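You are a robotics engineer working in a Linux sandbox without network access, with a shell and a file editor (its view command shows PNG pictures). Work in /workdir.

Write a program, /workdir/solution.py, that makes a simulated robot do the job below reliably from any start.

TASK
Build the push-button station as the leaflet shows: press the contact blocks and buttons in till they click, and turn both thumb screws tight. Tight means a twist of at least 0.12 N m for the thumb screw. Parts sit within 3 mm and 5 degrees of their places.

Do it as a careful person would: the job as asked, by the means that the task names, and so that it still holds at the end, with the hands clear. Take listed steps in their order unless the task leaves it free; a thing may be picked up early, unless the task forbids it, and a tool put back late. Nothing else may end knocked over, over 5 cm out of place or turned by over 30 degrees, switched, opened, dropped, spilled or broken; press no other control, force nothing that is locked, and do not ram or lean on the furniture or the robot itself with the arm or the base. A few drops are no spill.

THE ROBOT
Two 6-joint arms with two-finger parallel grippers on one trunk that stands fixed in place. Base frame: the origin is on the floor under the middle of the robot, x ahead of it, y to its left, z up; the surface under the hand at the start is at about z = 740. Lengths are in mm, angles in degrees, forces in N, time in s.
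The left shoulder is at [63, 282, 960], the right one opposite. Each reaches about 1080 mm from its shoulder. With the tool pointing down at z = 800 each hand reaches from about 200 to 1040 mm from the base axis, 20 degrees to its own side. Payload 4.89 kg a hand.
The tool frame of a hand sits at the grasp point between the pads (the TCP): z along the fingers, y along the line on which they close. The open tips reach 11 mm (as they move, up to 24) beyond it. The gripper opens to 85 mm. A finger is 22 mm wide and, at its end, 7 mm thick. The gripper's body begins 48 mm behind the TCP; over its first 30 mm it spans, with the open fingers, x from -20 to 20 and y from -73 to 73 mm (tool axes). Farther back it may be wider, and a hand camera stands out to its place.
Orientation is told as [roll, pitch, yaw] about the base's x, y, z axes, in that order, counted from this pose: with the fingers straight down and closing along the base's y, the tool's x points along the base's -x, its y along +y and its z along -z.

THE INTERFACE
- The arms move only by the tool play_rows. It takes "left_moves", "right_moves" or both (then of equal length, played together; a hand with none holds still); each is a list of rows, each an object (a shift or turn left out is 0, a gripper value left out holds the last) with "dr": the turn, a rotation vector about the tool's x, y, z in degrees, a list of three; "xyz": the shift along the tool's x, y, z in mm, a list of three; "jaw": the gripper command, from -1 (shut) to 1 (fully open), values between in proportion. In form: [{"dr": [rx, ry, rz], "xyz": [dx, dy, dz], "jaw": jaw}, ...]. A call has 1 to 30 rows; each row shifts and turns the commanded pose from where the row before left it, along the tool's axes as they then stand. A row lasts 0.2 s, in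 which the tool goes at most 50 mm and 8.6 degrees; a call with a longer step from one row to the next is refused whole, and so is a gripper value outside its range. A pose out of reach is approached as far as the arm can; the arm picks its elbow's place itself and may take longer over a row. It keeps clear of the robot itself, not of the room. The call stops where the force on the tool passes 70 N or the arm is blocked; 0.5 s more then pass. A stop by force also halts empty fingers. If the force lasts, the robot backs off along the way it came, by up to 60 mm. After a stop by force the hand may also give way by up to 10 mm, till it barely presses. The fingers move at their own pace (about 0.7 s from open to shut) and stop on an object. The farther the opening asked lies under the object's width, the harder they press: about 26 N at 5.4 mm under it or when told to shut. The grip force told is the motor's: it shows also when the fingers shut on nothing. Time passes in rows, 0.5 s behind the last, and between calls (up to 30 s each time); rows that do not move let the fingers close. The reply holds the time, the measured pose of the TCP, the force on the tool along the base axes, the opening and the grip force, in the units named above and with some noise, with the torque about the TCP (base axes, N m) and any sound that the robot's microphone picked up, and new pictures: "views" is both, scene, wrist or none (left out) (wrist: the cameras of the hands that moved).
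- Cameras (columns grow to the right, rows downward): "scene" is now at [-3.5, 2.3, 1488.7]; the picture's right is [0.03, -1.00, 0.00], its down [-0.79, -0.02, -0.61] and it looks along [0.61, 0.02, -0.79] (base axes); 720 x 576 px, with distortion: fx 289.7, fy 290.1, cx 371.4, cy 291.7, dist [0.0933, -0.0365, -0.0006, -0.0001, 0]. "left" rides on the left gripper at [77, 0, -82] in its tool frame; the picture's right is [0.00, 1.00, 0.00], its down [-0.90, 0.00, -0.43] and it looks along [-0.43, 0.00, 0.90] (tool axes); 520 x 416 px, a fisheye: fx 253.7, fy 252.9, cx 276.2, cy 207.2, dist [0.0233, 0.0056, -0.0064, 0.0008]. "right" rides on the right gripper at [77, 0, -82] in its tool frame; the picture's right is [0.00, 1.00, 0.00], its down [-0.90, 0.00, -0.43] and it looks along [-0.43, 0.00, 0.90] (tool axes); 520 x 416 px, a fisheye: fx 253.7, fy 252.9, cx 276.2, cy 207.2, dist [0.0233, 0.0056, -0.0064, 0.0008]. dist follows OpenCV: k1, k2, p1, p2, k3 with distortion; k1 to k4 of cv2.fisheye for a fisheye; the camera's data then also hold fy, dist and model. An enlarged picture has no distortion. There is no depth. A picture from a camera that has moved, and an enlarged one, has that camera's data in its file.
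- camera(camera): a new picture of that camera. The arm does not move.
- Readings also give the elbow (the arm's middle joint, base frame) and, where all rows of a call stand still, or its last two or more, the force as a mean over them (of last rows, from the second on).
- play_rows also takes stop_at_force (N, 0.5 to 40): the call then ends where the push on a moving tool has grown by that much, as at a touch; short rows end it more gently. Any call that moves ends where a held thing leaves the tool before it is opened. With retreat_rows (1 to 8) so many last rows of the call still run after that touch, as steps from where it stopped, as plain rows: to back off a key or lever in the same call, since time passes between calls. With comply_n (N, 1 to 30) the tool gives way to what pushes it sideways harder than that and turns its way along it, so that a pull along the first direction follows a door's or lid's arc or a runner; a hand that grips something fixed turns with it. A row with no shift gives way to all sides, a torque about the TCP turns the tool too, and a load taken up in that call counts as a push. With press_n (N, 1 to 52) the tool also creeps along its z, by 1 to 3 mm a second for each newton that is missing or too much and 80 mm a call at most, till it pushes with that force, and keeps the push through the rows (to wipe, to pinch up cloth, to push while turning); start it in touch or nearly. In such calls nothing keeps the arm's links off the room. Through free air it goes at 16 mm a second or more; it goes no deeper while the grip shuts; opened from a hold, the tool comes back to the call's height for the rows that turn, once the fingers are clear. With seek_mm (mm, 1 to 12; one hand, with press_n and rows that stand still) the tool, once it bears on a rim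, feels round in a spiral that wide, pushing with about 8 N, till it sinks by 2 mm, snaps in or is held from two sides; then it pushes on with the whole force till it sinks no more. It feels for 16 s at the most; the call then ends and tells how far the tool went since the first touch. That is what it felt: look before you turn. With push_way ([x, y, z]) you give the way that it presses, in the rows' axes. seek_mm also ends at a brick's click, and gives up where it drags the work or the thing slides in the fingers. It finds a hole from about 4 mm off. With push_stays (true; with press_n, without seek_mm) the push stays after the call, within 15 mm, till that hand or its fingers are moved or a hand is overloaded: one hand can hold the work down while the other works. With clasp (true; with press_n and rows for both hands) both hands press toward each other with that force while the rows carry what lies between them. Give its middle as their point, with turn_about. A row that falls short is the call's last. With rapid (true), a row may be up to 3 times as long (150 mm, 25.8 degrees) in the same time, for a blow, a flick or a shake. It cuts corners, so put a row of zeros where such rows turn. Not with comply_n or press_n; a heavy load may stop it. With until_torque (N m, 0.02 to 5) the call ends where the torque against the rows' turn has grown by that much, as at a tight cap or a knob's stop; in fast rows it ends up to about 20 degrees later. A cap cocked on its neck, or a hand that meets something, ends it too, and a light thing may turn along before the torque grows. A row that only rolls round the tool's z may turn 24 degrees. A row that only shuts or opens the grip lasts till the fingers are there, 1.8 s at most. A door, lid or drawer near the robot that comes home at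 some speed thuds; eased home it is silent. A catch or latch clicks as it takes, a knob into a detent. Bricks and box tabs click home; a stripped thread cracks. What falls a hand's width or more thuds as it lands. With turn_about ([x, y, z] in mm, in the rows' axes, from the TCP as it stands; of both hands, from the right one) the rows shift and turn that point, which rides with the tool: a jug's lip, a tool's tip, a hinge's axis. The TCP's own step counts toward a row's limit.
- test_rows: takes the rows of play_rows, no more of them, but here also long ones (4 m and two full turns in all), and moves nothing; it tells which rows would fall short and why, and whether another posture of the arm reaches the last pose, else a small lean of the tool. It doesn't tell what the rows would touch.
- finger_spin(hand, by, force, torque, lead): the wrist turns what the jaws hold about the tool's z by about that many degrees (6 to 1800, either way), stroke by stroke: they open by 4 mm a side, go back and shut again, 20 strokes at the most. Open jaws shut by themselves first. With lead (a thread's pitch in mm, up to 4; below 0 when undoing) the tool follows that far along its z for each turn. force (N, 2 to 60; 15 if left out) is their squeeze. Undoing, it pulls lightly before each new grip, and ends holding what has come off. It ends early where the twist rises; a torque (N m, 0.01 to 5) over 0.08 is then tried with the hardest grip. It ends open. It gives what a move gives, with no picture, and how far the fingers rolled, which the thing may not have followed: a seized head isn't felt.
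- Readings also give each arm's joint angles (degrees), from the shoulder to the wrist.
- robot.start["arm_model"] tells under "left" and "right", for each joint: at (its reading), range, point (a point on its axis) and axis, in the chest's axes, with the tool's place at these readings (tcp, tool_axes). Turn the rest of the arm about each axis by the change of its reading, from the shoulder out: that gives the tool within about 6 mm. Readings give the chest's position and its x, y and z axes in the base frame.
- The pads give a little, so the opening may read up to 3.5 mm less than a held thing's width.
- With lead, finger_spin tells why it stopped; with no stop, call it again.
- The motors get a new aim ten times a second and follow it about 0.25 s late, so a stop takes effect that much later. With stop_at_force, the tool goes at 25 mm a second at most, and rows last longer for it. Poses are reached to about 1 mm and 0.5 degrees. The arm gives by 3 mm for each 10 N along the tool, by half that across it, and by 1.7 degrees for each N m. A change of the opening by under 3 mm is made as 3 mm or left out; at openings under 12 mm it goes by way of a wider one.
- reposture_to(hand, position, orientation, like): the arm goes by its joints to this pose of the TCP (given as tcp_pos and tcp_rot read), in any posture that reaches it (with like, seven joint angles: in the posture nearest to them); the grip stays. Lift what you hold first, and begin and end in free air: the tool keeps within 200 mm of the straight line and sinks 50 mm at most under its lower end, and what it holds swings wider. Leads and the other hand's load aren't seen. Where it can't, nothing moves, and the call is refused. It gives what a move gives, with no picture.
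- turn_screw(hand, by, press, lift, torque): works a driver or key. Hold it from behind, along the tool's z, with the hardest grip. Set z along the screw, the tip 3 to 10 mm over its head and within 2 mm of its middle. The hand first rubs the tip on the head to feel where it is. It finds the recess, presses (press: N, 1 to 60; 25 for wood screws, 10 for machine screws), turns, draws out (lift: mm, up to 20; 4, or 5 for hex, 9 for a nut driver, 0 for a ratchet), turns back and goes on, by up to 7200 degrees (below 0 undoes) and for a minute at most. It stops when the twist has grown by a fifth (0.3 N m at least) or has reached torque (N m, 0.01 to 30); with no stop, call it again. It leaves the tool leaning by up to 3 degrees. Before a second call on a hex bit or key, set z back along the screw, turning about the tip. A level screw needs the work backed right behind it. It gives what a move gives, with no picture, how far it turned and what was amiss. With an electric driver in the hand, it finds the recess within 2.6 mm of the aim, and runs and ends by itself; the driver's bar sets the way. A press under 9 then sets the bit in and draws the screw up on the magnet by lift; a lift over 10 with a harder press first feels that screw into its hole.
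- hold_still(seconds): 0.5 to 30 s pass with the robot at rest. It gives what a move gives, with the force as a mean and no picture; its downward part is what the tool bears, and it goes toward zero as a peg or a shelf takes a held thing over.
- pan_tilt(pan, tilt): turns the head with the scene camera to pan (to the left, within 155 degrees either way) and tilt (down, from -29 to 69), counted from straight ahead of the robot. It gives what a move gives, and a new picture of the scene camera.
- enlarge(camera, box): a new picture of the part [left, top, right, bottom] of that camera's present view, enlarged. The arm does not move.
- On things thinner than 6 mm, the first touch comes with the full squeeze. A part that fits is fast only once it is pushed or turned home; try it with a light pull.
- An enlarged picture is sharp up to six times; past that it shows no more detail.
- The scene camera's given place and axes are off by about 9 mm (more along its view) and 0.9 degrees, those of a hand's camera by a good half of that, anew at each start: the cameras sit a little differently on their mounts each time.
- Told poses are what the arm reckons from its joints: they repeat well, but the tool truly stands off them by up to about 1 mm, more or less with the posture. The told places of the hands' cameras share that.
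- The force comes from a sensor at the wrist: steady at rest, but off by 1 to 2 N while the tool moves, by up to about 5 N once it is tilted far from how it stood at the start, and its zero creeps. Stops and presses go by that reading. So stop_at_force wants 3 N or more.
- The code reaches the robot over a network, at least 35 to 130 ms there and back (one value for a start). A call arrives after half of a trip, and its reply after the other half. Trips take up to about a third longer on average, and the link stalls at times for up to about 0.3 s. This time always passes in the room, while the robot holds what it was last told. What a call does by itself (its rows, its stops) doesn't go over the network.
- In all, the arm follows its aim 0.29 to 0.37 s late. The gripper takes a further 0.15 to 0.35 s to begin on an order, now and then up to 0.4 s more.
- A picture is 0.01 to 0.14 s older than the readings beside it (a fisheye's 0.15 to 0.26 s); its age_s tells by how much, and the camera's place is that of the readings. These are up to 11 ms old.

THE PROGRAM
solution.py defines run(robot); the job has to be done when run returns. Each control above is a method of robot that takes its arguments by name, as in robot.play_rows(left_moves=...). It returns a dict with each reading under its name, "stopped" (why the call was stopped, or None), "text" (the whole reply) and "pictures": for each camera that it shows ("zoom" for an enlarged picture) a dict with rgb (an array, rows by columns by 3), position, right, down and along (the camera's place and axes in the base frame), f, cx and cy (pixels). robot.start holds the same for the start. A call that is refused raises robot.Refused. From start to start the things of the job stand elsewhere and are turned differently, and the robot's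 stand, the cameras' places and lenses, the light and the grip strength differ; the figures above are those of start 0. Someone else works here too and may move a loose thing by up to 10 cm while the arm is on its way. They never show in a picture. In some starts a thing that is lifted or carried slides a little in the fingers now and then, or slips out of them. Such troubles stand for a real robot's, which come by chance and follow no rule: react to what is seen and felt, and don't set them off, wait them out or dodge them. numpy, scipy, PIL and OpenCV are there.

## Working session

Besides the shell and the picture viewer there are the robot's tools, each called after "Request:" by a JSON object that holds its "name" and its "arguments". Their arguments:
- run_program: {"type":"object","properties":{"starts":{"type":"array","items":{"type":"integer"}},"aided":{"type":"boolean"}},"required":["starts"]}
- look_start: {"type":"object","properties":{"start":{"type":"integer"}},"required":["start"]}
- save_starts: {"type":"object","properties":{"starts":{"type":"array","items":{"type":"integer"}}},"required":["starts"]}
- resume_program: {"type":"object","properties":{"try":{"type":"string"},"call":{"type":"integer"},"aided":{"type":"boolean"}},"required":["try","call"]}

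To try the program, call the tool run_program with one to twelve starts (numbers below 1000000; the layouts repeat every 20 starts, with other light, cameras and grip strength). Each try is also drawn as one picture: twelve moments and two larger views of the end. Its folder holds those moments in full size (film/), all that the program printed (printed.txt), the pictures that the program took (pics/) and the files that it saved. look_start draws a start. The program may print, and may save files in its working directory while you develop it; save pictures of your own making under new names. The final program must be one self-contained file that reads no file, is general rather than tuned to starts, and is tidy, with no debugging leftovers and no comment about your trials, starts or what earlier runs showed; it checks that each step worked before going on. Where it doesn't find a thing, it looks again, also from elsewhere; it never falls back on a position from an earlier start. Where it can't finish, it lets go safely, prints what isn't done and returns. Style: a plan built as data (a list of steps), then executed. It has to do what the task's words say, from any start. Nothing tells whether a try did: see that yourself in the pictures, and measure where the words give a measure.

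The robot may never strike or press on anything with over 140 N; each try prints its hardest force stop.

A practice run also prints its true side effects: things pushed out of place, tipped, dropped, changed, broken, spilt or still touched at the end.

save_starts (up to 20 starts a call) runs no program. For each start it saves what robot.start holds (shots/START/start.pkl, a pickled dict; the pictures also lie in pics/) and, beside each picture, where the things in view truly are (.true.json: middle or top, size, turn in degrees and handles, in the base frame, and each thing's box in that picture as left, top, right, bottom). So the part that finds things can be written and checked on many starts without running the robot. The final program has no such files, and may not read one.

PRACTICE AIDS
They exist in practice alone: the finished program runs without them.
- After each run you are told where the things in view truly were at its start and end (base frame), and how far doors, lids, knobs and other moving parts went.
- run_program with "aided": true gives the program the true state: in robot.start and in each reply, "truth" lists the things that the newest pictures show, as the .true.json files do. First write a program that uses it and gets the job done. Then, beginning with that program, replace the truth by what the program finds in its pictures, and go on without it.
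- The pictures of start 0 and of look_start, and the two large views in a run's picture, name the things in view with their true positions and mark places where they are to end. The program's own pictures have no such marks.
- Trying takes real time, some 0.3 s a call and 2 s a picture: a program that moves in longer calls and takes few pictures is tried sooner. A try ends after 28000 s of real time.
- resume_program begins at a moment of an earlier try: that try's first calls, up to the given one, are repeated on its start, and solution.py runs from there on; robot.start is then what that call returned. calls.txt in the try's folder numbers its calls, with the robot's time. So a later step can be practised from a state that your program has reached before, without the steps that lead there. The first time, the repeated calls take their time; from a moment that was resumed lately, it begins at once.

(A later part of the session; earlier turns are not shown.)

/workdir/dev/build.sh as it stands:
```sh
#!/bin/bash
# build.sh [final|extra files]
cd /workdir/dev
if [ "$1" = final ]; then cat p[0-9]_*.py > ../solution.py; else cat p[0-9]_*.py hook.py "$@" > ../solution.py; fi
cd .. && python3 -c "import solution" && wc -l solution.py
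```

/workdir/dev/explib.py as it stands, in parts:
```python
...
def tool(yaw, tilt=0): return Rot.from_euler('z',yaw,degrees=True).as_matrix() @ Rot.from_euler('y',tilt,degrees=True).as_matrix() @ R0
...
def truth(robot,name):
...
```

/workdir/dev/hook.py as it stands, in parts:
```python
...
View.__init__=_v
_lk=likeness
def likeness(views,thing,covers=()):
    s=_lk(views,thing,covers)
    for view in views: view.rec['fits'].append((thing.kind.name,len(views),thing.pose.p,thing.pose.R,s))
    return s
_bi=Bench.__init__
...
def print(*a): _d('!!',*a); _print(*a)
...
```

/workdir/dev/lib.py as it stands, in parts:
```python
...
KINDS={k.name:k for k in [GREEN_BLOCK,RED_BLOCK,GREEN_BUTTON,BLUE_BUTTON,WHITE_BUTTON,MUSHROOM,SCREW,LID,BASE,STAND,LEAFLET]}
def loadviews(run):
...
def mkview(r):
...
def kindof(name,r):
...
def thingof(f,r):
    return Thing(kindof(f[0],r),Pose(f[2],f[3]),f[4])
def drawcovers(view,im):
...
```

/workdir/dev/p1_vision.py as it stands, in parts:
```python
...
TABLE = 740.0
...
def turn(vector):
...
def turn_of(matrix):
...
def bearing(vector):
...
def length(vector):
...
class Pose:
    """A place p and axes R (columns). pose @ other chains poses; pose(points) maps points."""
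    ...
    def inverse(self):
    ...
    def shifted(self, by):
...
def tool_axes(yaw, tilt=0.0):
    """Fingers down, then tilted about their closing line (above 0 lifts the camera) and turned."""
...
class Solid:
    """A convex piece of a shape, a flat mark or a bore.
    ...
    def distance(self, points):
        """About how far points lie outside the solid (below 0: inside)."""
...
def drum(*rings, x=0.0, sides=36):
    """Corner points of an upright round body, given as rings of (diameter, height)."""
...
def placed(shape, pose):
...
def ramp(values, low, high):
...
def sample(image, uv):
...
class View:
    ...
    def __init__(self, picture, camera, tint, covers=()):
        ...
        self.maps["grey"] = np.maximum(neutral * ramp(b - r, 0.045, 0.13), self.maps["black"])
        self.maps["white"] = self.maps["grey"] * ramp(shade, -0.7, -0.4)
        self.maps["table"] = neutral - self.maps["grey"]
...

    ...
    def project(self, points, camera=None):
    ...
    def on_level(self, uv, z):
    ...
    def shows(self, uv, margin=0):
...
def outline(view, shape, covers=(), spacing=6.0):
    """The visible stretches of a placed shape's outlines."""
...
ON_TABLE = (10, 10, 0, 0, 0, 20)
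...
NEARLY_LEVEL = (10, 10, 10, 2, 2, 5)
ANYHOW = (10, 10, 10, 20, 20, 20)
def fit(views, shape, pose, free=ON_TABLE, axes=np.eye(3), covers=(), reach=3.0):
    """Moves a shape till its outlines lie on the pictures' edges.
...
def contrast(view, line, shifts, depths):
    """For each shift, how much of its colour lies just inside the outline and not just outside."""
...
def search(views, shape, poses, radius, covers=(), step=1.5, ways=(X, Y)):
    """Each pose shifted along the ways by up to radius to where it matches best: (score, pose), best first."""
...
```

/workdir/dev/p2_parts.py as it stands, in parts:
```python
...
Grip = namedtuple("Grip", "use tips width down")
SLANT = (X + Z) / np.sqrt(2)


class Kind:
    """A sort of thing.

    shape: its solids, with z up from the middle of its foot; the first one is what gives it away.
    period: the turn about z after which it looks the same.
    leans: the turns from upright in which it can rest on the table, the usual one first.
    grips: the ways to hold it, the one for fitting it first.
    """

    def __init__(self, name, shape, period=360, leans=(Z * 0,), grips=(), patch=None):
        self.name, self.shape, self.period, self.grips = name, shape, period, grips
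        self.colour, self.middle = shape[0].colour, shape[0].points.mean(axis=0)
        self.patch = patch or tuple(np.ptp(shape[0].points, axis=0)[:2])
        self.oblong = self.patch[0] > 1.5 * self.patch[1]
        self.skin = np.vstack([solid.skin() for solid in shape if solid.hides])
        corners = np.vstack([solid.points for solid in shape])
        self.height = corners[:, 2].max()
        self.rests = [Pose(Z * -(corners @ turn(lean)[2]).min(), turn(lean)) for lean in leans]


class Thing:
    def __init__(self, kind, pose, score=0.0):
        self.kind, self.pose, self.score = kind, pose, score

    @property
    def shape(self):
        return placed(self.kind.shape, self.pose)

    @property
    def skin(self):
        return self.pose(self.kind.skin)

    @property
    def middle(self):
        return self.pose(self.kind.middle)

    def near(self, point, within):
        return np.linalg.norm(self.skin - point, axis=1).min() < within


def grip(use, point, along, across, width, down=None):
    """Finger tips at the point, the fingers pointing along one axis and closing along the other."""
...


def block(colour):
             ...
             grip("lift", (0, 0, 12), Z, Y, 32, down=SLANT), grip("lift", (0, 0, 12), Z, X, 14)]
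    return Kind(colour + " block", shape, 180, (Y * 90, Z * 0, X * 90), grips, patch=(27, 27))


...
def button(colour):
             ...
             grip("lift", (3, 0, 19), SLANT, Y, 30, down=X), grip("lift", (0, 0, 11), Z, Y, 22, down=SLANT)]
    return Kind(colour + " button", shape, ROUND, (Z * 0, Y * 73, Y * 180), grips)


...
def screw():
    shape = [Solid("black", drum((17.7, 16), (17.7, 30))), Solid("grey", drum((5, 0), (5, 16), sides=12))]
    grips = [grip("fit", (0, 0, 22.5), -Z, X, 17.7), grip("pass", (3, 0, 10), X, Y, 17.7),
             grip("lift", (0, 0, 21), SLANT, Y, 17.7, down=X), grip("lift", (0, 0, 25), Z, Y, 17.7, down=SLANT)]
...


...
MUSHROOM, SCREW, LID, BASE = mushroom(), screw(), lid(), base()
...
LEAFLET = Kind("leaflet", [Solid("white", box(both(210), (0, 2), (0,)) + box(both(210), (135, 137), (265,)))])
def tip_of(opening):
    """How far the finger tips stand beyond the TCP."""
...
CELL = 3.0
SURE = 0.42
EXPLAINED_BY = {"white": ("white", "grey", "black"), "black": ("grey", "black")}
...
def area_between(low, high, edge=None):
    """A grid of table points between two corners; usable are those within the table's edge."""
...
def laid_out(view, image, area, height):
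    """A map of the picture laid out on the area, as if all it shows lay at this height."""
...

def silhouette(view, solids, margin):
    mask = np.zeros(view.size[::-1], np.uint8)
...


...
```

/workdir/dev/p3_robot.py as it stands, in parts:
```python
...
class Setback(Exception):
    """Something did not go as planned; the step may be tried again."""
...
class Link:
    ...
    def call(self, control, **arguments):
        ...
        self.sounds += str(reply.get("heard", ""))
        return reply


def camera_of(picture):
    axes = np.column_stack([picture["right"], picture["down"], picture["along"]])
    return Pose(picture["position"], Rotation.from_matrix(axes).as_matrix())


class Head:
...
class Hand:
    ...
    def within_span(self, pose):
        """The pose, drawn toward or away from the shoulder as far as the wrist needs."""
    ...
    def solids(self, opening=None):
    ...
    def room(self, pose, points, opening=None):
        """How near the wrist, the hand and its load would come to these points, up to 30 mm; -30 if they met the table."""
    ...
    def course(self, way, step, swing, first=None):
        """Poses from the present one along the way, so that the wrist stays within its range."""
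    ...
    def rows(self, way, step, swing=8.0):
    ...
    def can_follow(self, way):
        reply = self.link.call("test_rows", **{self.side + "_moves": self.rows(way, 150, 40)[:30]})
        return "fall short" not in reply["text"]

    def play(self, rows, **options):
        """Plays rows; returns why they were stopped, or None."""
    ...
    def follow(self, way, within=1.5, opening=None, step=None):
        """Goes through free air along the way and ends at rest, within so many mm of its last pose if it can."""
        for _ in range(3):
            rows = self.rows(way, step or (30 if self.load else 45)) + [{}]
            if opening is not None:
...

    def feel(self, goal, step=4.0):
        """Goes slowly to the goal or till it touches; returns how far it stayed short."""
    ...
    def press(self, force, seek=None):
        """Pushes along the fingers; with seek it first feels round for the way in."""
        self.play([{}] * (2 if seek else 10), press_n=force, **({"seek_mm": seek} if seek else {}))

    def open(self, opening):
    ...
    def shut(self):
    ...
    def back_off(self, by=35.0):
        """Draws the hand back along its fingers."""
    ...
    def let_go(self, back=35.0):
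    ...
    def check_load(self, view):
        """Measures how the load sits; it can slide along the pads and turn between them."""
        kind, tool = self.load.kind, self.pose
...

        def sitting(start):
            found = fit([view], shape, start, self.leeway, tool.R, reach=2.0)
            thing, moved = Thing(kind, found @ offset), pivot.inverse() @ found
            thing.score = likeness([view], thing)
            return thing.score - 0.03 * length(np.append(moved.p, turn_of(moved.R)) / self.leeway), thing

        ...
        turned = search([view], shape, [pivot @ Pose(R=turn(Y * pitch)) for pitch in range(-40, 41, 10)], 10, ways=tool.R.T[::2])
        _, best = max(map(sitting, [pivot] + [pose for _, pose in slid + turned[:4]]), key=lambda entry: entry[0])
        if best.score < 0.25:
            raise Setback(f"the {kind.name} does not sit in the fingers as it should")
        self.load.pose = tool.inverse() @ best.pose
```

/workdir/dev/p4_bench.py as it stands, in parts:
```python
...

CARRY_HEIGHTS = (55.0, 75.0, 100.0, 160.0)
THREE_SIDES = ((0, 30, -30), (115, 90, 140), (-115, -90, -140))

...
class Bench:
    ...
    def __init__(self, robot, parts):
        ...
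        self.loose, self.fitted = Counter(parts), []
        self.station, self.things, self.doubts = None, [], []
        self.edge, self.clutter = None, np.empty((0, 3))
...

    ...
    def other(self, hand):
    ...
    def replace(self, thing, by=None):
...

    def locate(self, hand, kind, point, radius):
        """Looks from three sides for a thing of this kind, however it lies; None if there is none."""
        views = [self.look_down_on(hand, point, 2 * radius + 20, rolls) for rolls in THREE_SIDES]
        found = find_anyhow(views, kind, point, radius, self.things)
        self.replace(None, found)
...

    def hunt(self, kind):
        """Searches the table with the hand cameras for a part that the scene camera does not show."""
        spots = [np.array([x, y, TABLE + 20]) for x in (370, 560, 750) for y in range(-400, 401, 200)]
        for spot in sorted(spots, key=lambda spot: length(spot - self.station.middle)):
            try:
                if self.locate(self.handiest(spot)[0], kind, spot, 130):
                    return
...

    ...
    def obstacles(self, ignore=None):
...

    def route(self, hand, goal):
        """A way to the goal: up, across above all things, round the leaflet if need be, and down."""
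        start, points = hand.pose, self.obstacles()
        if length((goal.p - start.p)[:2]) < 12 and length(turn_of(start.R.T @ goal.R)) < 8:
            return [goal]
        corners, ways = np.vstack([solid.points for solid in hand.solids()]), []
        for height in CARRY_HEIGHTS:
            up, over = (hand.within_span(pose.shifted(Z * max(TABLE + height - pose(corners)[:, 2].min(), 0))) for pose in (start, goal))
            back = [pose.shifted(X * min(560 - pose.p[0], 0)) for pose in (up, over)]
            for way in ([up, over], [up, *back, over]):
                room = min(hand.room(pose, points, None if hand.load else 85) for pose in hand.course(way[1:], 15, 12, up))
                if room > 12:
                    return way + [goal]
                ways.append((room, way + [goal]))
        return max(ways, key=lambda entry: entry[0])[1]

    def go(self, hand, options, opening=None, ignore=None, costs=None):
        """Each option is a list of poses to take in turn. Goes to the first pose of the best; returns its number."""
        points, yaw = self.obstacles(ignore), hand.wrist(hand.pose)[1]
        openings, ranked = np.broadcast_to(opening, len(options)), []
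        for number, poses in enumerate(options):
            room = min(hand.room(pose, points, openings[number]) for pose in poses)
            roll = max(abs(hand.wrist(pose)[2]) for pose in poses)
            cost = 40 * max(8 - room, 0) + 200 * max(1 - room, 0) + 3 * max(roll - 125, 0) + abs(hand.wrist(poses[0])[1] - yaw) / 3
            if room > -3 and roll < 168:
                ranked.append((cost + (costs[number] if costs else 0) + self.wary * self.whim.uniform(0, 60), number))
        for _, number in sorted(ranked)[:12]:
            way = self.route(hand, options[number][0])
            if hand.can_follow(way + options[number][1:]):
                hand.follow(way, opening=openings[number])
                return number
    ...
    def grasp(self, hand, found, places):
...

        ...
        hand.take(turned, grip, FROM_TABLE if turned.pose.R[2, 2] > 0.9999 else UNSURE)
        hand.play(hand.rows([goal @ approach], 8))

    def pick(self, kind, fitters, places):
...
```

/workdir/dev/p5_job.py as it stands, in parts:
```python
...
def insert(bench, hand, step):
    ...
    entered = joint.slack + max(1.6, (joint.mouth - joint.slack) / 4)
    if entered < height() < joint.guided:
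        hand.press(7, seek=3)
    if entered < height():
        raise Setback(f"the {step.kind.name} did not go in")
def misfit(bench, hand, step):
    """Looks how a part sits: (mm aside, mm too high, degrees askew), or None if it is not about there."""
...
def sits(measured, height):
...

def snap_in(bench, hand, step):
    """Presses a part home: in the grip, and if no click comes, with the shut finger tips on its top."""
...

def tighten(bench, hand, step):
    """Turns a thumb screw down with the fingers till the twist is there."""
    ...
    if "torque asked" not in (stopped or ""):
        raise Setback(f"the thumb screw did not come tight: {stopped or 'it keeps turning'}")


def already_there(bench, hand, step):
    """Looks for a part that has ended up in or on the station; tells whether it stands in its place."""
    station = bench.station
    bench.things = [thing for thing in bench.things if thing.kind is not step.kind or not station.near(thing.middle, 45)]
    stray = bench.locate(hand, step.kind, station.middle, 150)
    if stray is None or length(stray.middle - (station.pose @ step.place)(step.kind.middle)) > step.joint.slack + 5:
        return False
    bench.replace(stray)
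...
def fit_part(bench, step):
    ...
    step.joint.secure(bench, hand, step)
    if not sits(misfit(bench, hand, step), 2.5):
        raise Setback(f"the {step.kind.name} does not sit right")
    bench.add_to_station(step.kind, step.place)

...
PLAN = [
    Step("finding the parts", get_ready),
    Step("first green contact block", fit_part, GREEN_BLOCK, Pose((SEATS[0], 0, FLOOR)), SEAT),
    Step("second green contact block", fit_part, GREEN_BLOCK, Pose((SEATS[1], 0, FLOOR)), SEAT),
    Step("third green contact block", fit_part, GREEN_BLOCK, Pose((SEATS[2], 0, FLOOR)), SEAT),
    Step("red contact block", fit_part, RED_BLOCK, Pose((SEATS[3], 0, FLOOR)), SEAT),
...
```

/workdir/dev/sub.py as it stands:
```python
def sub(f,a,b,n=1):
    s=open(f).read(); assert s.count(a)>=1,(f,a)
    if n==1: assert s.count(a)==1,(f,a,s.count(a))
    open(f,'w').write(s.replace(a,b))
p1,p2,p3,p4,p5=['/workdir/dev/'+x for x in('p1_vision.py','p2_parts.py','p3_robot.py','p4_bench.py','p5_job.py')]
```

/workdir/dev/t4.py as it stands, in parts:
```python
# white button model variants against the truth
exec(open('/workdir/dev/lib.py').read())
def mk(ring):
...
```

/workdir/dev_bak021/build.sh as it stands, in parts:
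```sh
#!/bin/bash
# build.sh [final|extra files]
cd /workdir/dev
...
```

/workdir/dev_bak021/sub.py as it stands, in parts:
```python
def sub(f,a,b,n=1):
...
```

View /workdir/pics/m.png

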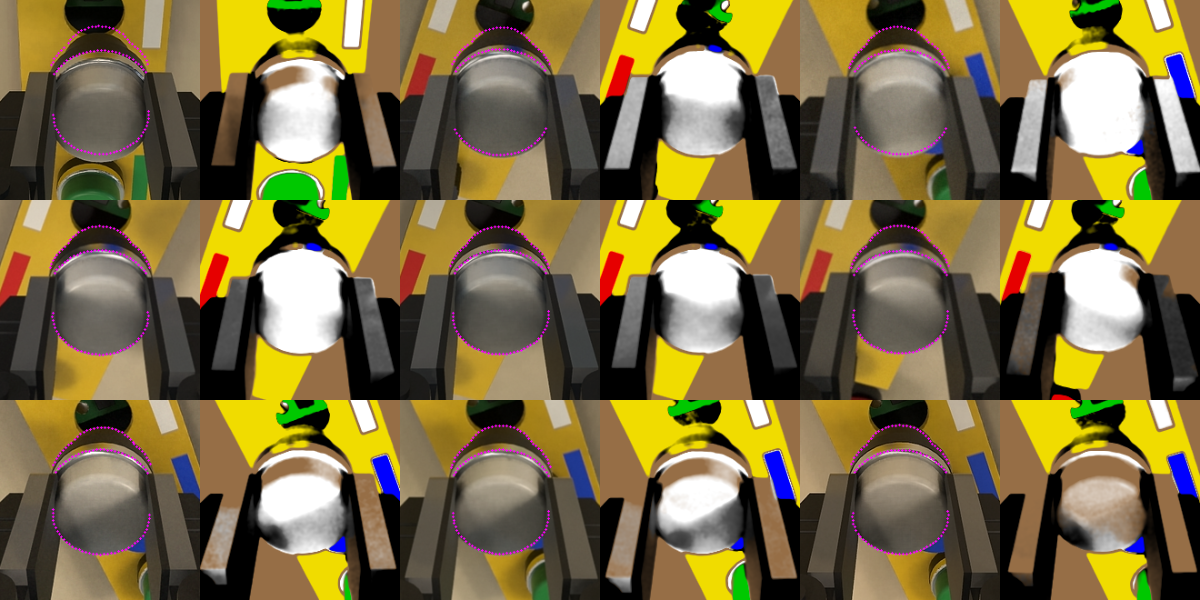

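```bash
cd /workdir; python3 - <<'E'
exec(open('dev/sub.py').read())
sub(p1,'''self.maps["white"] = self.maps["grey"] * ramp(shade, -0.7, -0.4)''','''self.maps["white"] = self.maps["grey"] - self.maps["black"]''')
s=open(p2).read()
a=s.index('class Kind:'); b=s.index('def grip(use')
s=s[:a]+'''class Kind:
    """A sort of thing.

    shape: its solids, with z up from the middle of its foot.
    period: the turn about z after which it looks the same.
    leans: the turns from upright in which it can rest on the table, the usual one first.
    grips: the ways to hold it, the one for fitting it first.
    signs: how many of its first solids are big enough to give it away.
    """

    def __init__(self, name, shape, period=360, leans=(Z * 0,), grips=(), signs=1, size=None):
        self.name, self.shape, self.period, self.grips = name, shape, period, grips
        self.signs = [Sign(solid.colour, (solid.points.min(axis=0) + solid.points.max(axis=0)) / 2,
                           np.array(size or np.ptp(solid.points, axis=0)[:2])) for solid in shape[:signs]]
        self.colour, self.middle, (self.size, breadth) = self.signs[0]
        self.oblong = self.size > 1.5 * breadth
        self.skin = np.vstack([solid.skin() for solid in shape if solid.hides])
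        self.corners = np.vstack([solid.points for solid in shape])
        self.height = self.corners[:, 2].max()
        self.rests = [Pose(Z * -(self.corners @ turn(lean)[2]).min(), turn(lean)) for lean in leans]


class Thing:
    def __init__(self, kind, pose):
        self.kind, self.pose, self.score, self.seen = kind, pose, 0.0, 0.0

    @property
    def shape(self):
        return placed(self.kind.shape, self.pose)

    @property
    def skin(self):
        return self.pose(self.kind.skin)

    @property
    def middle(self):
        return self.pose(self.kind.middle)

    def near(self, point, within):
        return np.linalg.norm(self.skin - point, axis=1).min() < within

    def rated(self, views, covers=()):
        """Sets how well the pictures show the thing at its pose (score, up to 1) and along how many mm of outline."""
        scores, self.seen = [], 0.0
        for view in views:
            scale = view.scale(self.middle)
            line = outline(view, self.shape, covers, spacing=max(scale, 2))
            if len(line.points) >= 10:
                scores.append(contrast(view, line, [(0, 0, 0)], (max(scale, 1.5), max(2.5 * scale, 3)))[0])
                self.seen += len(line.points) * max(scale, 2) / scale / len(views)
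        self.score = float(sum(scores) / max(len(scores), len(views) - 1, 1))
        return self

    def support(self, benefit=0.0):
        """Of two readings of the same spot, the one that explains more edges has more support."""
        return (self.score + benefit - 0.35) * np.sqrt(self.seen)


'''+s[b:]
s=s.replace('SLANT = (X','Sign = namedtuple("Sign", "colour middle size")\nSLANT = (X')
a=s.index('def silhouette(')
s=s[:a]+'''def paint(mask, view, solid, margin, value=1):
    """Fills a solid's silhouette; the margin round it is set to 1 in any case."""
    hull = cv2.convexHull(np.clip(view.project(solid.points), -1e4, 1e4).astype(np.int32))
    if value:
        cv2.polylines(mask, [hull], True, 1, min(1 + 2 * int(margin * view.scale(solid.points[0])), 99))
    cv2.fillConvexPoly(mask, hull, value)


def silhouette(view, solids, margin):
    mask = np.zeros(view.size[::-1], np.uint8)
    for solid in solids:
        paint(mask, view, solid, margin)
    return mask


def unexplained(view, colour, known, margin, rest=0.0):
    """Where the picture shows a colour; where known things account for it, only this rest of it."""
    mask = np.zeros(view.size[::-1], np.uint8)
    for thing in known:
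        for solid in sorted(thing.shape, key=lambda solid: solid.points[:, 2].max()):
            if thing.kind is LEAFLET or solid.bore or solid.colour in EXPLAINED_BY.get(colour, (colour,)):
                paint(mask, view, solid, margin)
            elif solid.colour == LID.colour:
                paint(mask, view, solid, margin, 0)
    return view.maps[colour] * (1 - (1 - rest) * mask) * (1 - silhouette(view, view.covers, 3))


def patches(view, kind, sign, area, known, count):
    """Up to count places, as (point, heading), that show a patch of the sign's colour and size."""
    height, half = kind.rests[0](sign.middle)[2], sign.size / 2
    plan = laid_out(view, unexplained(view, sign.colour, known, 3), area, height)
    ticks = np.arange(-int(length(half) / CELL) - 6, int(length(half) / CELL) + 7) * CELL
    offsets = np.stack(np.meshgrid(ticks, ticks, indexing="ij"), axis=-1)
    yaws, answers = np.arange(0, 180 if kind.oblong else 1, 6), []
    for yaw in yaws:
        outside = (np.abs(offsets @ turn(Z * yaw)[:2, :2]) - half).max(axis=-1)
        inner, ring = outside < 0, (outside > 6) & (outside < 15)
        kernel = (inner / inner.sum() - ring / ring.sum()).astype(np.float32)
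        answers.append(cv2.filter2D(plan, -1, kernel, borderType=cv2.BORDER_CONSTANT))
    best, found = np.max(answers, axis=0), []
    while len(found) < count and best.max() > 0.14:
        cell = np.unravel_index(best.argmax(), best.shape)
        found.append((np.append(area.cells[cell], TABLE + height), yaws[np.argmax([a[cell] for a in answers])]))
        best[np.linalg.norm(area.cells - area.cells[cell], axis=-1) < 1.5 * half[1] + 8] = 0
    return found


def refitted(views, thing, covers=(), free=ON_TABLE, reach=3.0):
    centring = Pose(-thing.kind.middle)
    found = fit(views, placed(thing.kind.shape, centring), Pose(thing.middle, thing.pose.R), free, covers=covers, reach=reach)
    return Thing(thing.kind, found @ centring).rated(views, covers)


def identify(view, kind, sign, point, yaw, covers):
    """The way to rest on the table that best matches a patch; the kind's usual one wins a close call."""
    pixel, matches = view.project(point), []
    for number, rest in enumerate(kind.rests):
        if kind.oblong:
            yaws = [yaw + half + off for half in range(0, kind.period, 180) for off in (-3, 0, 3)]
        else:
            yaws = range(0, kind.period if abs(rest.R[2, 2]) > 0.99 else 360, 15)
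        middle = view.on_level(pixel, TABLE + rest(sign.middle)[2])
        poses = [Pose(middle, turn(Z * angle) @ rest.R) @ Pose(-sign.middle) for angle in yaws]
        benefit = 0 if number else 0.15 / max(view.scale(point), 1)
        matches += [(score + benefit, benefit, pose)
                    for score, pose in search([view], kind.shape, poses, 9 if kind.oblong else 6, covers)[:3]]
    best = max(match[0] for match in matches)
    things = [(refitted([view], Thing(kind, pose), covers), benefit) for score, benefit, pose in matches if score >= best - 0.2]
    return max(things, key=lambda entry: entry[0].support(entry[1]))[0]


def covers_near(things, point, within=45.0):
    return [solid for thing in things if thing.near(point, within) for solid in thing.shape if solid.hides]


def find(view, wanted, area, known=(), covers=(), doubts=()):
    """The things that rest on the table within the area, beside those known. wanted tells how many of each kind.

    doubts are things that were looked for closely in vain; a match there has to be very good.
    """
    wanted, found = Counter(wanted), []

    def merit(thing):
        return thing.score - 0.3 * sum(doubt.kind is thing.kind and length(doubt.middle - thing.middle) < 20 for doubt in doubts)

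    for number, kind in itertools.product(range(2), list(wanted)):
        if not wanted[kind] or number >= len(kind.signs):
            continue
        rivals = [kind] if number else [other for other in wanted if (other.colour, other.oblong) == (kind.colour, kind.oblong)]
        others, options = [*known, *found], []
        count = sum(wanted[rival] for rival in rivals) + 1 + 2 * number + len(doubts)
        for point, yaw in patches(view, kind, kind.signs[number], area, others, count):
            near = [*covers, *covers_near(others, point)]
            options.append(max((identify(view, rival, rival.signs[number], point, yaw, near) for rival in rivals), key=merit))
        for thing in sorted(options, key=merit, reverse=True):
            if merit(thing) > SURE and wanted[thing.kind] and all(length(thing.middle - other.middle) > 15 for other in found):
                wanted[thing.kind] -= 1
                found.append(thing)
    return found


def clumps(views, kind, sign, point, radius, known):
    """Up to two places in space, as (point, long axis), where all views show the sign's colour."""
    ticks = np.arange(-radius, radius + 1, 4.0)
    grid = np.stack(np.meshgrid(point[0] + ticks, point[1] + ticks, TABLE + np.arange(4, 90, 4.0), indexing="ij"), axis=-1)
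    votes, found = np.ones(grid.shape[:3]), []
    for view in views:
        uv = view.project(grid)
        blurred = cv2.GaussianBlur(unexplained(view, sign.colour, known, 1, rest=0.25), (0, 0), 4 * view.scale(point))
        votes *= (0.03 + sample(blurred, uv) * view.shows(uv)) ** (1 / len(views))
    while len(found) < 2 and votes.max() > 0.3:
        labels, _ = ndimage.label(votes > 0.6 * votes.max())
        points = grid[labels > 0 if kind.oblong else labels == labels.flat[votes.argmax()]]
        middle = points.mean(axis=0)
        found.append((middle, np.linalg.svd(points - middle, full_matrices=False)[2][0]))
        votes[labels == labels.flat[votes.argmax()]] = 0
        votes[np.linalg.norm((grid - middle)[..., :2], axis=-1) < kind.size * 0.8] = 0
    return found


def attitudes(kind, axis):
    """Axes that cover the ways in which a thing can lie; an oblong one lies along the given axis."""
    if kind.oblong:
        return [turn(Z * (bearing(axis) + half + yaw)) @ turn(Y * pitch) @ turn(X * roll) for half in (0, 180)
                for yaw in (-3, 3) for pitch in (-12, -6, 0, 6, 12) for roll in range(-48, 49, 12)]
    return [turn(Z * yaw) @ turn(Y * tilt) @ turn(Z * spin) for tilt in range(0, 181, 18)
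            for yaw in np.linspace(0, 360, 1 + int(19 * np.sin(np.radians(tilt))), endpoint=False)
            for spin in range(0, kind.period, 20)]


def find_anyhow(views, kind, point, radius, known, likely=()):
    """A thing of this kind near the point, however it lies and on whatever; None if there is none.

    The likely poses and those at rest on the table win a close call.
    """
    def settled(thing, *rounds):
        covers = covers_near(known, thing.middle, kind.size / 2 + 30)
        for free, reach in rounds:
            thing = refitted(views, thing, covers, free, reach)
        return thing

    def possible(thing):
        points = np.vstack([thing.shape[0].points, thing.middle])
        deepest = min([solid.distance(points).min() for solid in covers_near(known, thing.middle)], default=0)
        return thing.score > SURE and min(deepest, thing.pose(kind.corners)[:, 2].min() - TABLE) > -5

    area = area_between(point[:2] - radius, point[:2] + radius)
    matches = [(settled(thing, (ON_TABLE, 3)), 0.06) for view in views for thing in find(view, [kind], area, known)]
    matches += [(settled(Thing(kind, pose), (NEARLY_LEVEL, 4), (NEARLY_LEVEL, 2)), 0.06) for pose in likely]
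    step = 4 if kind.oblong else 2.5
    for sign in kind.signs:
        for middle, axis in clumps(views, kind, sign, point, radius, known):
            poses = [Pose(middle, axes) @ Pose(-sign.middle) for axes in attitudes(kind, axis)]
            poses = [pose for _, pose in search(views, kind.shape, poses, 3 * step, (), step, (X, Y, Z))[:60]]
            covers = covers_near(known, middle, kind.size / 2 + 30)
            matches += [(settled(Thing(kind, pose), (ANYHOW, 1.5 * step), (ANYHOW, 2)), 0)
                        for _, pose in search(views, kind.shape, poses, 2 * step, covers, step, (X, Y, Z))[:8]]
    matches = [(thing.support(benefit), thing) for thing, benefit in matches if possible(thing)]
    return max(matches, key=lambda entry: entry[0], default=(0, None))[1]
'''
s=s.replace('grips, patch=(27, 27))','grips, size=(27, 27))').replace('(Z * 0, Y * 73, Y * 180), grips)','(Z * 0, Y * 73, Y * 180), grips, signs=2)')
s=s.replace('Solid("grey", drum((5, 0), (5, 16), sides=12))','Solid("white", drum((3.5, 0), (5, 1), (5, 16), sides=12))').replace('grip("pass", (3, 0, 10), X, Y, 17.7)','grip("pass", (4, 0, 2.5), X, Y, 5)')
s=s.replace('''    """Fills a solid's silhouette; the margin round it is set to 1 in any case."""''','''    """Sets a solid's silhouette and a margin round it, or wipes the silhouette out."""''')
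open(p2,'w').write(s)
for p in (p3,p4,p5): 
    s=open(p).read().replace('.patch[0]','.size'); open(p,'w').write(s)

sub(p3,'''            thing, moved = Thing(kind, found @ offset), pivot.inverse() @ found
            thing.score = likeness([view], thing)
''','''            thing, moved = Thing(kind, found @ offset).rated([view]), pivot.inverse() @ found
''')
sub(p3,'''        _, best = max(map(sitting, [pivot] + [pose for _, pose in slid + turned[:4]]), key=lambda entry: entry[0])
        if best.score < 0.25:
            raise Setback(f"the {kind.name} does not sit in the fingers as it should")
        self.load.pose = tool.inverse() @ best.pose''','''        _, best = max(map(sitting, [pivot] + [pose for _, pose in slid + turned[:4]]), key=lambda entry: entry[0])
        if best.score > SURE:
            self.load.pose = tool.inverse() @ best.pose''')
sub(p3,'''        """Measures how the load sits; it can slide along the pads and turn between them."""''','''        """Measures how the load sits, if the picture shows that; it can slide along the pads and turn between them."""''')
sub(p3,'''        """Pushes along the fingers; with seek it first feels round for the way in."""
        self.play([{}] * (2 if seek else 10), press_n=force, **({"seek_mm": seek} if seek else {}))''',
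'''        """Pushes straight down; with seek it first feels round for the way in."""
        options = {"seek_mm": seek} if seek else {}
        self.play([{}] * (2 if seek else 10), press_n=force, push_way=(-self.pose.R[2]).tolist(), **options)''')
sub(p3,'''        reply = self.link.call("test_rows", **{self.side + "_moves": self.rows(way, 150, 40)[:30]})
        return "fall short" not in reply["text"]''','''        rows = self.rows(way[:-3][::1 + len(way) // 16] + way[-3:], 150, 40)
        return "fall short" not in self.link.call("test_rows", **{self.side + "_moves": rows[:30]})["text"]''')
sub(p3,'step or (30 if self.load else 45))','step or (30 if self.load else 48))')

s=open(p4).read()
a=s.index('    def route('); b=s.index('    def go(')
s=s[:a]+'''    def route(self, hand, goal):
        """A way to the goal, clear of all things and round the leaflet if need be. A load is carried low."""
        start, points = hand.pose, self.obstacles()
        if length((goal.p - start.p)[:2]) < 12 and length(turn_of(start.R.T @ goal.R)) < 8:
            return [goal]
        corners = np.vstack([solid.points for solid in hand.solids()])
        floor, step, opening = (TABLE + 25, 20, None) if hand.load else (TABLE + 55, 40, 85)

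        def clear_height(pose):
            lowest, best = max(floor - (corners @ pose.R[2]).min(), 0 if hand.load else pose.p[2]), (-99, 0)
            for z in lowest + np.arange(0, 136, 15):
                best = max(best, (round(min(hand.room(Pose((*pose.p[:2], z), pose.R), points, opening), 12)), -z))
                if best[0] == 12:
                    break
            return best[0], -best[1]

        ways = []
        for via in ([], [pose.shifted(X * min(560 - pose.p[0], 0)) for pose in (start, goal)]):
            poses = [hand.within_span(pose) for pose in hand.course([*via, goal], step, 7.5)]
            rooms, heights = np.transpose([clear_height(pose) for pose in poses])
            heights[[0, -1]] = np.maximum(heights[[0, -1]], (start.p[2], goal.p[2]))
            count = np.arange(len(poses))
            heights = (heights - (20 if hand.load else 35) * np.abs(count - count[:, None])).max(axis=1)
            way = [Pose((*pose.p[:2], z), pose.R) for pose, z in zip(poses, heights)]
            ways.append((rooms.sum() - 12 * len(rooms), way + [goal]))
            if rooms.min() == 12:
                break
        return max(ways, key=lambda entry: entry[0])[1]

'''+s[b:]
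s=s.replace('CARRY_HEIGHTS = (55.0, 75.0, 100.0, 160.0)\n','')
open(p4,'w').write(s)
sub(p4,'''    def locate(self, hand, kind, point, radius):''','''    def locate(self, hand, kind, point, radius, likely=()):''')
sub(p4,'find_anyhow(views, kind, point, radius, self.things)','find_anyhow(views, kind, point, radius, self.things, likely)')
sub(p4,'''        hand.play(hand.rows([goal @ approach], 8))
''','''        if hand.feel(goal @ Pose(Z * -20), step=5) > 8:
            hand.let_go()
            raise Setback(f"the {found.kind.name} does not come free")
        hand.follow([goal @ approach], within=4, step=15)
''')
sub(p4,'''        """Searches the table with the hand cameras for a part that the scene camera does not show."""
''','''        """Searches the table with the hand cameras for a part that the scene camera does not show."""
        self.hunts[kind] += 1
        if self.hunts[kind] > 3:
            raise Setback(f"the {kind.name} is lost")
''')
sub(p4,'self.station, self.things, self.doubts = None, [], []','self.station, self.things, self.doubts, self.hunts = None, [], [], Counter()')

sub(p3,'''        return reply


def camera_of''','''        return reply

    @property
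    def clicked(self):
        return "snap" in self.sounds or "click" in self.sounds


def camera_of''')
s=open(p5).read()
a=s.index('def snap_in('); b=s.index('def tighten(')
s=s[:a]+'''def confirm(bench, hand, step):
    if not sits(misfit(bench, hand, step), 3.2):
        raise Setback(f"the {step.kind.name} does not sit right")


def snap_in(bench, hand, step):
    """Presses a part home till it clicks: in the grip, and failing that, with the shut finger tips on its top."""
    if hand.load:
        hand.press(19)
        if not bench.link.clicked:
            hand.press(19, seek=3)
        if not bench.link.clicked and not sits(misfit(bench, hand, step), step.joint.slack + 2):
            raise Setback(f"the {step.kind.name} is stuck on the rim")
        hand.let_go()
    if not bench.link.clicked:
        if not sits(misfit(bench, hand, step), step.joint.slack + 3):
            raise Setback(f"the {step.kind.name} does not stand in its place")
        goal = Pose((bench.station.pose @ step.place)(Z * (step.kind.height + tip_of(0))), tool_axes(hand.pose.yaw))
        hand.shut()
        hand.follow([goal.shifted(Z * 8)], within=0.6, step=15)
        hand.feel(goal.shifted(Z * -3), step=2)
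        hand.press(36)
        hand.back_off()
    if not bench.link.clicked:
        confirm(bench, hand, step)


def lay_on(bench, hand, step):
    if hand.load:
        hand.press(8)
        hand.let_go()
    confirm(bench, hand, step)


'''+s[b:]
open(p5,'w').write(s)
sub(p5,'''it keeps turning'}")
''','''it keeps turning'}")
    confirm(bench, hand, step)
''')
sub(p5,'''    if not sits(misfit(bench, hand, step), 2.5):
        raise Setback(f"the {step.kind.name} does not sit right")
    bench.add''','''    bench.add''')
sub(p5,'''    if entered < height() < joint.guided:
        hand.press(7, seek=3)
    if entered < height():''','''    if entered < height() < joint.guided and not bench.link.clicked:
        hand.press(7, seek=3)
    if entered < height() and not bench.link.clicked:''')
sub(p5,'''    station = bench.station
    bench.things''','''    station, home = bench.station, Thing(step.kind, bench.station.pose @ step.place)
    bench.things''')
sub(p5,'''station.middle, 150)
    if stray is None or length(stray.middle - (station.pose @ step.place)(step.kind.middle)) > step.joint.slack + 5:
        return False''','''station.middle, 150, [home.pose])
    if stray is None or length(stray.middle - home.middle) > step.joint.slack + 5 or stray.pose.R[2] @ Z < 0.9:
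        return False''')
sub('dev/hook.py','''_lk=likeness
def likeness(views,thing,covers=()):
    s=_lk(views,thing,covers)
    for view in views: view.rec['fits'].append((thing.kind.name,len(views),thing.pose.p,thing.pose.R,s))
    return s''','''_lk=Thing.rated
def _rated(thing,views,covers=()):
    _lk(thing,views,covers)
    for view in views: view.rec['fits'].append((thing.kind.name,len(views),thing.pose.p,thing.pose.R,thing.score))
    return thing
Thing.rated=_rated''')
sub('dev/lib.py','''    return Thing(kindof(f[0],r),Pose(f[2],f[3]),f[4])''','''    t=Thing(kindof(f[0],r),Pose(f[2],f[3])); t.score=f[4]; return t''')
E
dev/build.sh; grep -h "misfit" runs/021*/dbg.txt | sed -e 's/.*misfit *[a-z]* //' | awk '{k=($0~/lid/)?"lid":($0~/screw/)?"screw":($0~/block/)?"block":"button"; gsub(/.*\[/,""); gsub(/\].*/,""); a[k]=a[k]" "$2} END{for(k in a) print k, a[k]}'; for d in runs/021_start{8,9,10,11,15,16,17}; do grep -c "snap" $d/dbg.txt; done | tr '\n' ' '
```

```text
1677 solution.py
block  -0.10 -0.01 -0.03 -0.00 -0.16 1.18 1.24 -0.16 0.21 0.27 0.26 2.66 2.26 -0.13 -0.14 -0.12 1.20 0.05 0.11 -0.06 0.14 -0.19 -0.27 -0.28 -0.15 0.06 0.07 0.00 0.13 1.25 -0.33 1.20 -0.17 1.79 0.10 0.06 0.18 0.76 1.25 1.14 -0.02 -0.20 -0.14 -0.01 0.06 -0.12 0.07 0.04 0.04
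lid  0.37 0.27 0.14 0.00 0.75 0.23 -0.11 0.12 -0.11 0.48 0.03 0.33
button  0.65 1.03 1.30 0.75 0.80 0.76 1.19 0.96 0.34 0.63 0.95 0.23 1.02 0.89 1.00 0.79 0.90 1.35 1.68 0.47 0.91 0.86 0.45 0.94 0.96 0.98 0.67 0.90 1.20 0.34
screw  4.35 -0.14 4.02 0.61 3.95 -0.51 3.98 0.06 5.48 -0.15 -0.51 4.63 -0.68 4.77 0.21 4.67 0.42 4.46 -0.70 4.39 -0.29 5.35 -0.05 4.99 -0.10 4.92 0.08 4.47 -0.15 5.14 -0.04 4.70 -0.41 3.88 -0.19 0.43 0.94 0.92 0.63 0.57 -0.62 -0.73 thumb thumb thumb thumb thumb thumb thumb 5.54 -0.28 4.04 -0.54 3.45 -0.86 3.70 -0.72
8 8 8 8 8 8 8 
```

```bash
cd /workdir; python3 - <<'E'
exec(open('dev/sub.py').read())
sub(p5,'step), 3.2):','step), 2.5):')
E
cat > dev/t5.py <<'E'
# offline: locate triples against the truth.  t5.py run-globs...
import sys,re; exec(open('/workdir/dev/lib.py').read())
NAME={'block':'contact block','screw':'thumb screw','lid':'station lid','mushroom button':'mushroom button','button':'push button'}
def tname(k): return NAME.get(k.name) or NAME[k.name.split()[-1]]
def centre(t): c=t.kind.skin; return t.pose((c.min(axis=0)+c.max(axis=0))/2)
def tilt(t): return np.degrees(np.arccos(t.pose.R[2,2].clip(-1,1)))
def cases(d):
    V=loadviews(d); seen=set()
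    for l in open(d+'/dbg.txt'):
        m=re.match(r'\d+ v(\d+) locate +\w+ (.*?) (\[.*?\]) ([\d.]+) ',l)
        if not m: continue
        n,kind,pt,rad=int(m[1]),KINDS[m[2]],np.array(eval(m[3])),float(m[4]); r=V[n]
        known=[thingof(f,r) for f in r['things']]
        taken=[centre(t) for t in known if t.kind is kind]
        st=next(t for t in known if t.kind.name=='station')
        fit_=[s for s in PLAN if s.kind][:r['fitted']]; taken+=[centre(Thing(s.kind,st.pose@s.place)) for s in fit_]
        taken+=[centre(t) for t in known if t.kind.name!='station' and t.kind.grips and tname(t.kind)==tname(kind)]
        T=[u for u in r['truth'] if u['name']==tname(kind) and length((u['centre']-pt)[:2])<rad-10 and all(length(u['centre']-c)>14 for c in taken)]
        key=(kind.name,rad>100,tuple(T[0]['centre'])) if T else (kind.name,r['fitted'],tuple(pt.round(-2)))
        if key in seen or (not T and 'e' not in os.environ.get('O','')): continue
        seen.add(key); yield n,V,kind,pt,rad,known,T
if __name__=='__main__':
  for d in sorted(sum([glob.glob(f'/workdir/runs/{a}') for a in sys.argv[1:]],[])):
    for n,V,kind,pt,rad,known,T in cases(d):
        views=[mkview(V[k]) for k in(n-2,n-1,n)]; t0=time.time()
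        f=find_anyhow(views,kind,pt,rad,known)
        u=T[0] if T else None
        ok=(f is None) if u is None else (f is not None and length(centre(f)-u['centre'])<3.5 and abs(tilt(f)-u['tilt'])<8)
        if not ok or 'a' in os.environ.get('O',''):
            print('ok ' if ok else 'BAD',d.split('/')[-1],n,kind.name,int(rad),u and (u['centre'],u['tilt']),f and (np.round(centre(f)-(u['centre'] if u else 0),1).tolist(),round(tilt(f)),round(f.score,2)),f'{time.time()-t0:.0f}s',flush=True)
        else: print('.',end='',flush=True)
E
(O=a timeout 560 python3 dev/t5.py '021_start1[0-3]' > /tmp/o1 2>&1 &  O=a timeout 560 python3 dev/t5.py '021_start[4-9]' '021_start1[4-9]' '020_start7' > /tmp/o2 2>&1; wait); cat /tmp/o1 /tmp/o2 | cut -c1-150
```

```text
ok  021_start10 17 green block 48 ([452.0, 130.0, 747.0], 90) ([0.6, 0.7, 0.0], 90, 0.91) 6s
ok  021_start10 66 green button 47 ([435.0, -176.0, 756.0], 0) ([-0.6, 0.4, 0.5], 0, 0.64) 3s
ok  021_start11 60 green button 47 ([468.0, -115.0, 755.0], 90) ([-0.1, 0.6, -0.6], 90, 0.93) 5s
BAD 021_start12 35 red block 150 ([607.0, 41.0, 758.0], 0) ([0.3, -0.2, -1.1], 177, 0.85) 6s
ok  021_start12 38 red block 48 ([607.0, 41.0, 758.0], 0) ([-0.4, 0.1, 1.0], 1, 0.9) 6s
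ok  021_start12 51 red block 48 ([600.0, -151.0, 758.0], 0) ([0.1, 0.4, 2.6], 1, 0.91) 7s
ok  021_start12 56 red block 48 ([571.0, 150.0, 758.0], 0) ([-1.4, 0.5, 0.8], 7, 0.86) 7s
ok  021_start12 61 red block 150 ([571.0, 150.0, 758.0], 0) ([0.6, 0.3, -0.1], 2, 0.82) 6s
BAD 021_start12 71 red block 150 ([572.0, -60.0, 758.0], 0) ([-0.0, -1.0, 0.3], 173, 0.81) 6s
ok  021_start12 74 red block 48 ([572.0, -60.0, 758.0], 0) ([0.2, 0.1, 1.8], 3, 0.89) 7s
ok  021_start12 79 red block 48 ([609.0, 194.0, 762.0], 116) ([-0.3, 0.5, 1.1], 116, 0.73) 12s
BAD 021_start12 87 red block 48 ([579.0, 235.0, 768.0], 22) ([9.2, -23.0, -8.0], 146, 0.7) 11s
BAD 021_start12 106 red block 150 ([768.0, -251.0, 747.0], 90) ([-72.0, -14.8, 7.0], 0, 0.42) 7s
ok  021_start12 109 red block 48 ([696.0, -265.0, 754.0], 0) ([0.2, -0.6, 0.0], 0, 0.77) 7s
ok  021_start12 133 thumb screw 43 ([579.0, 57.0, 755.0], 180) ([-0.9, -0.4, 0.0], 180, 0.85) 1s
ok  021_start12 144 thumb screw 43 ([575.0, 6.0, 755.0], 180) ([-0.6, 0.0, 0.0], 180, 0.86) 1s
BAD 021_start12 149 thumb screw 150 ([635.0, -129.0, 755.0], 180) None 3s
ok  021_start12 155 thumb screw 43 ([635.0, -129.0, 755.0], 180) ([0.6, -0.4, 0.0], 180, 0.73) 2s
BAD 021_start12 162 thumb screw 150 ([607.0, -160.0, 803.0], 180) None 3s
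ok  021_start13 46 thumb screw 43 ([683.0, 283.0, 749.0], 90) ([0.1, 0.5, -0.1], 90, 0.72) 2s
ok  021_start13 54 thumb screw 43 ([510.0, 242.0, 749.0], 90) ([-0.1, 0.2, -0.1], 90, 0.72) 1s
ok  021_start13 65 thumb screw 43 ([480.0, 142.0, 749.0], 90) ([1.1, 0.2, -0.1], 90, 0.69) 2s
ok  021_start13 73 thumb screw 43 ([631.0, 350.0, 759.0], 0) ([0.2, 0.8, 0.0], 0, 0.87) 1s
ok  020_start7 17 green block 48 ([511.0, 21.0, 754.0], 180) ([-0.4, -0.2, -0.6], 180, 0.89) 6s
ok  020_start7 22 green block 48 ([296.0, 44.0, 747.0], 90) ([-0.9, 0.3, 0.0], 90, 0.97) 11s
ok  020_start7 72 green button 47 ([440.0, 94.0, 755.0], 90) ([-0.8, -0.9, 0.6], 89, 0.89) 5s
ok  020_start7 90 white button 47 ([303.0, 177.0, 756.0], 0) ([-1.1, 0.3, 0.5], 0, 0.65) 8s
ok  020_start7 100 white button 47 ([567.0, 174.0, 756.0], 0) ([-0.3, 0.2, 0.5], 0, 0.64) 3s
ok  020_start7 108 white button 47 ([568.0, 174.0, 756.0], 0) ([-0.9, 0.1, 0.5], 0, 0.64) 3s
ok  020_start7 132 white button 47 ([570.0, 173.0, 756.0], 0) ([-0.5, 0.3, 0.5], 0, 0.64) 3s
ok  020_start7 140 white button 47 ([571.0, 173.0, 756.0], 0) ([-0.9, 0.1, 0.5], 0, 0.64) 3s
ok  020_start7 148 white button 47 ([482.0, 137.0, 756.0], 0) ([-0.9, -0.7, 0.5], 0, 0.65) 3s
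ok  020_start7 156 white button 47 ([482.0, 136.0, 756.0], 0) ([-0.9, 0.3, 0.5], 0, 0.64) 3s
ok  020_start7 164 white button 47 ([481.0, 137.0, 756.0], 0) ([-0.8, -0.6, 0.5], 0, 0.64) 3s
ok  021_start15 43 lid 150 ([612.0, 15.0, 753.0], 0) ([0.3, 0.0, -2.0], 0, 0.72) 9s
ok  021_start17 17 green block 48 ([340.0, -12.0, 747.0], 90) ([-0.4, 0.6, 0.0], 90, 0.96) 6s
ok  021_start4 43 lid 150 ([750.0, 201.0, 753.0], 0) ([0.1, -0.3, -2.0], 0, 0.74) 12s
BAD 021_start4 79 white button 150 ([678.0, 43.0, 756.0], 180) ([0.2, 0.2, 1.9], 150, 0.88) 7s
ok  021_start5 30 green block 48 ([609.0, -99.0, 754.0], 0) ([0.0, -0.3, 2.4], 1, 0.82) 6s
ok  021_start5 86 green button 130 ([448.0, -214.0, 756.0], 180) ([-0.0, -0.4, 0.5], 180, 0.68) 5s
ok  021_start6 52 thumb screw 43 ([649.0, -71.0, 755.0], 180) ([-0.8, 1.3, 0.0], 180, 0.7) 1s
ok  021_start6 59 thumb screw 150 ([598.0, -273.0, 803.0], 180) ([-0.1, 0.5, -0.0], 179, 0.66) 3s
ok  021_start6 65 thumb screw 150 ([597.0, -273.0, 803.0], 180) ([-0.2, 0.5, -0.1], 178, 0.63) 3s
ok  021_start6 71 thumb screw 150 ([598.0, -272.0, 803.0], 180) ([-0.1, -0.1, 0.1], 179, 0.67) 3s
ok  021_start6 77 thumb screw 150 ([595.0, -274.0, 803.0], 180) ([-0.1, 0.4, -0.0], 179, 0.63) 3s
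ok  021_start6 81 thumb screw 43 ([595.0, -274.0, 803.0], 180) ([-0.0, 1.0, 0.1], 180, 0.82) 1s
```

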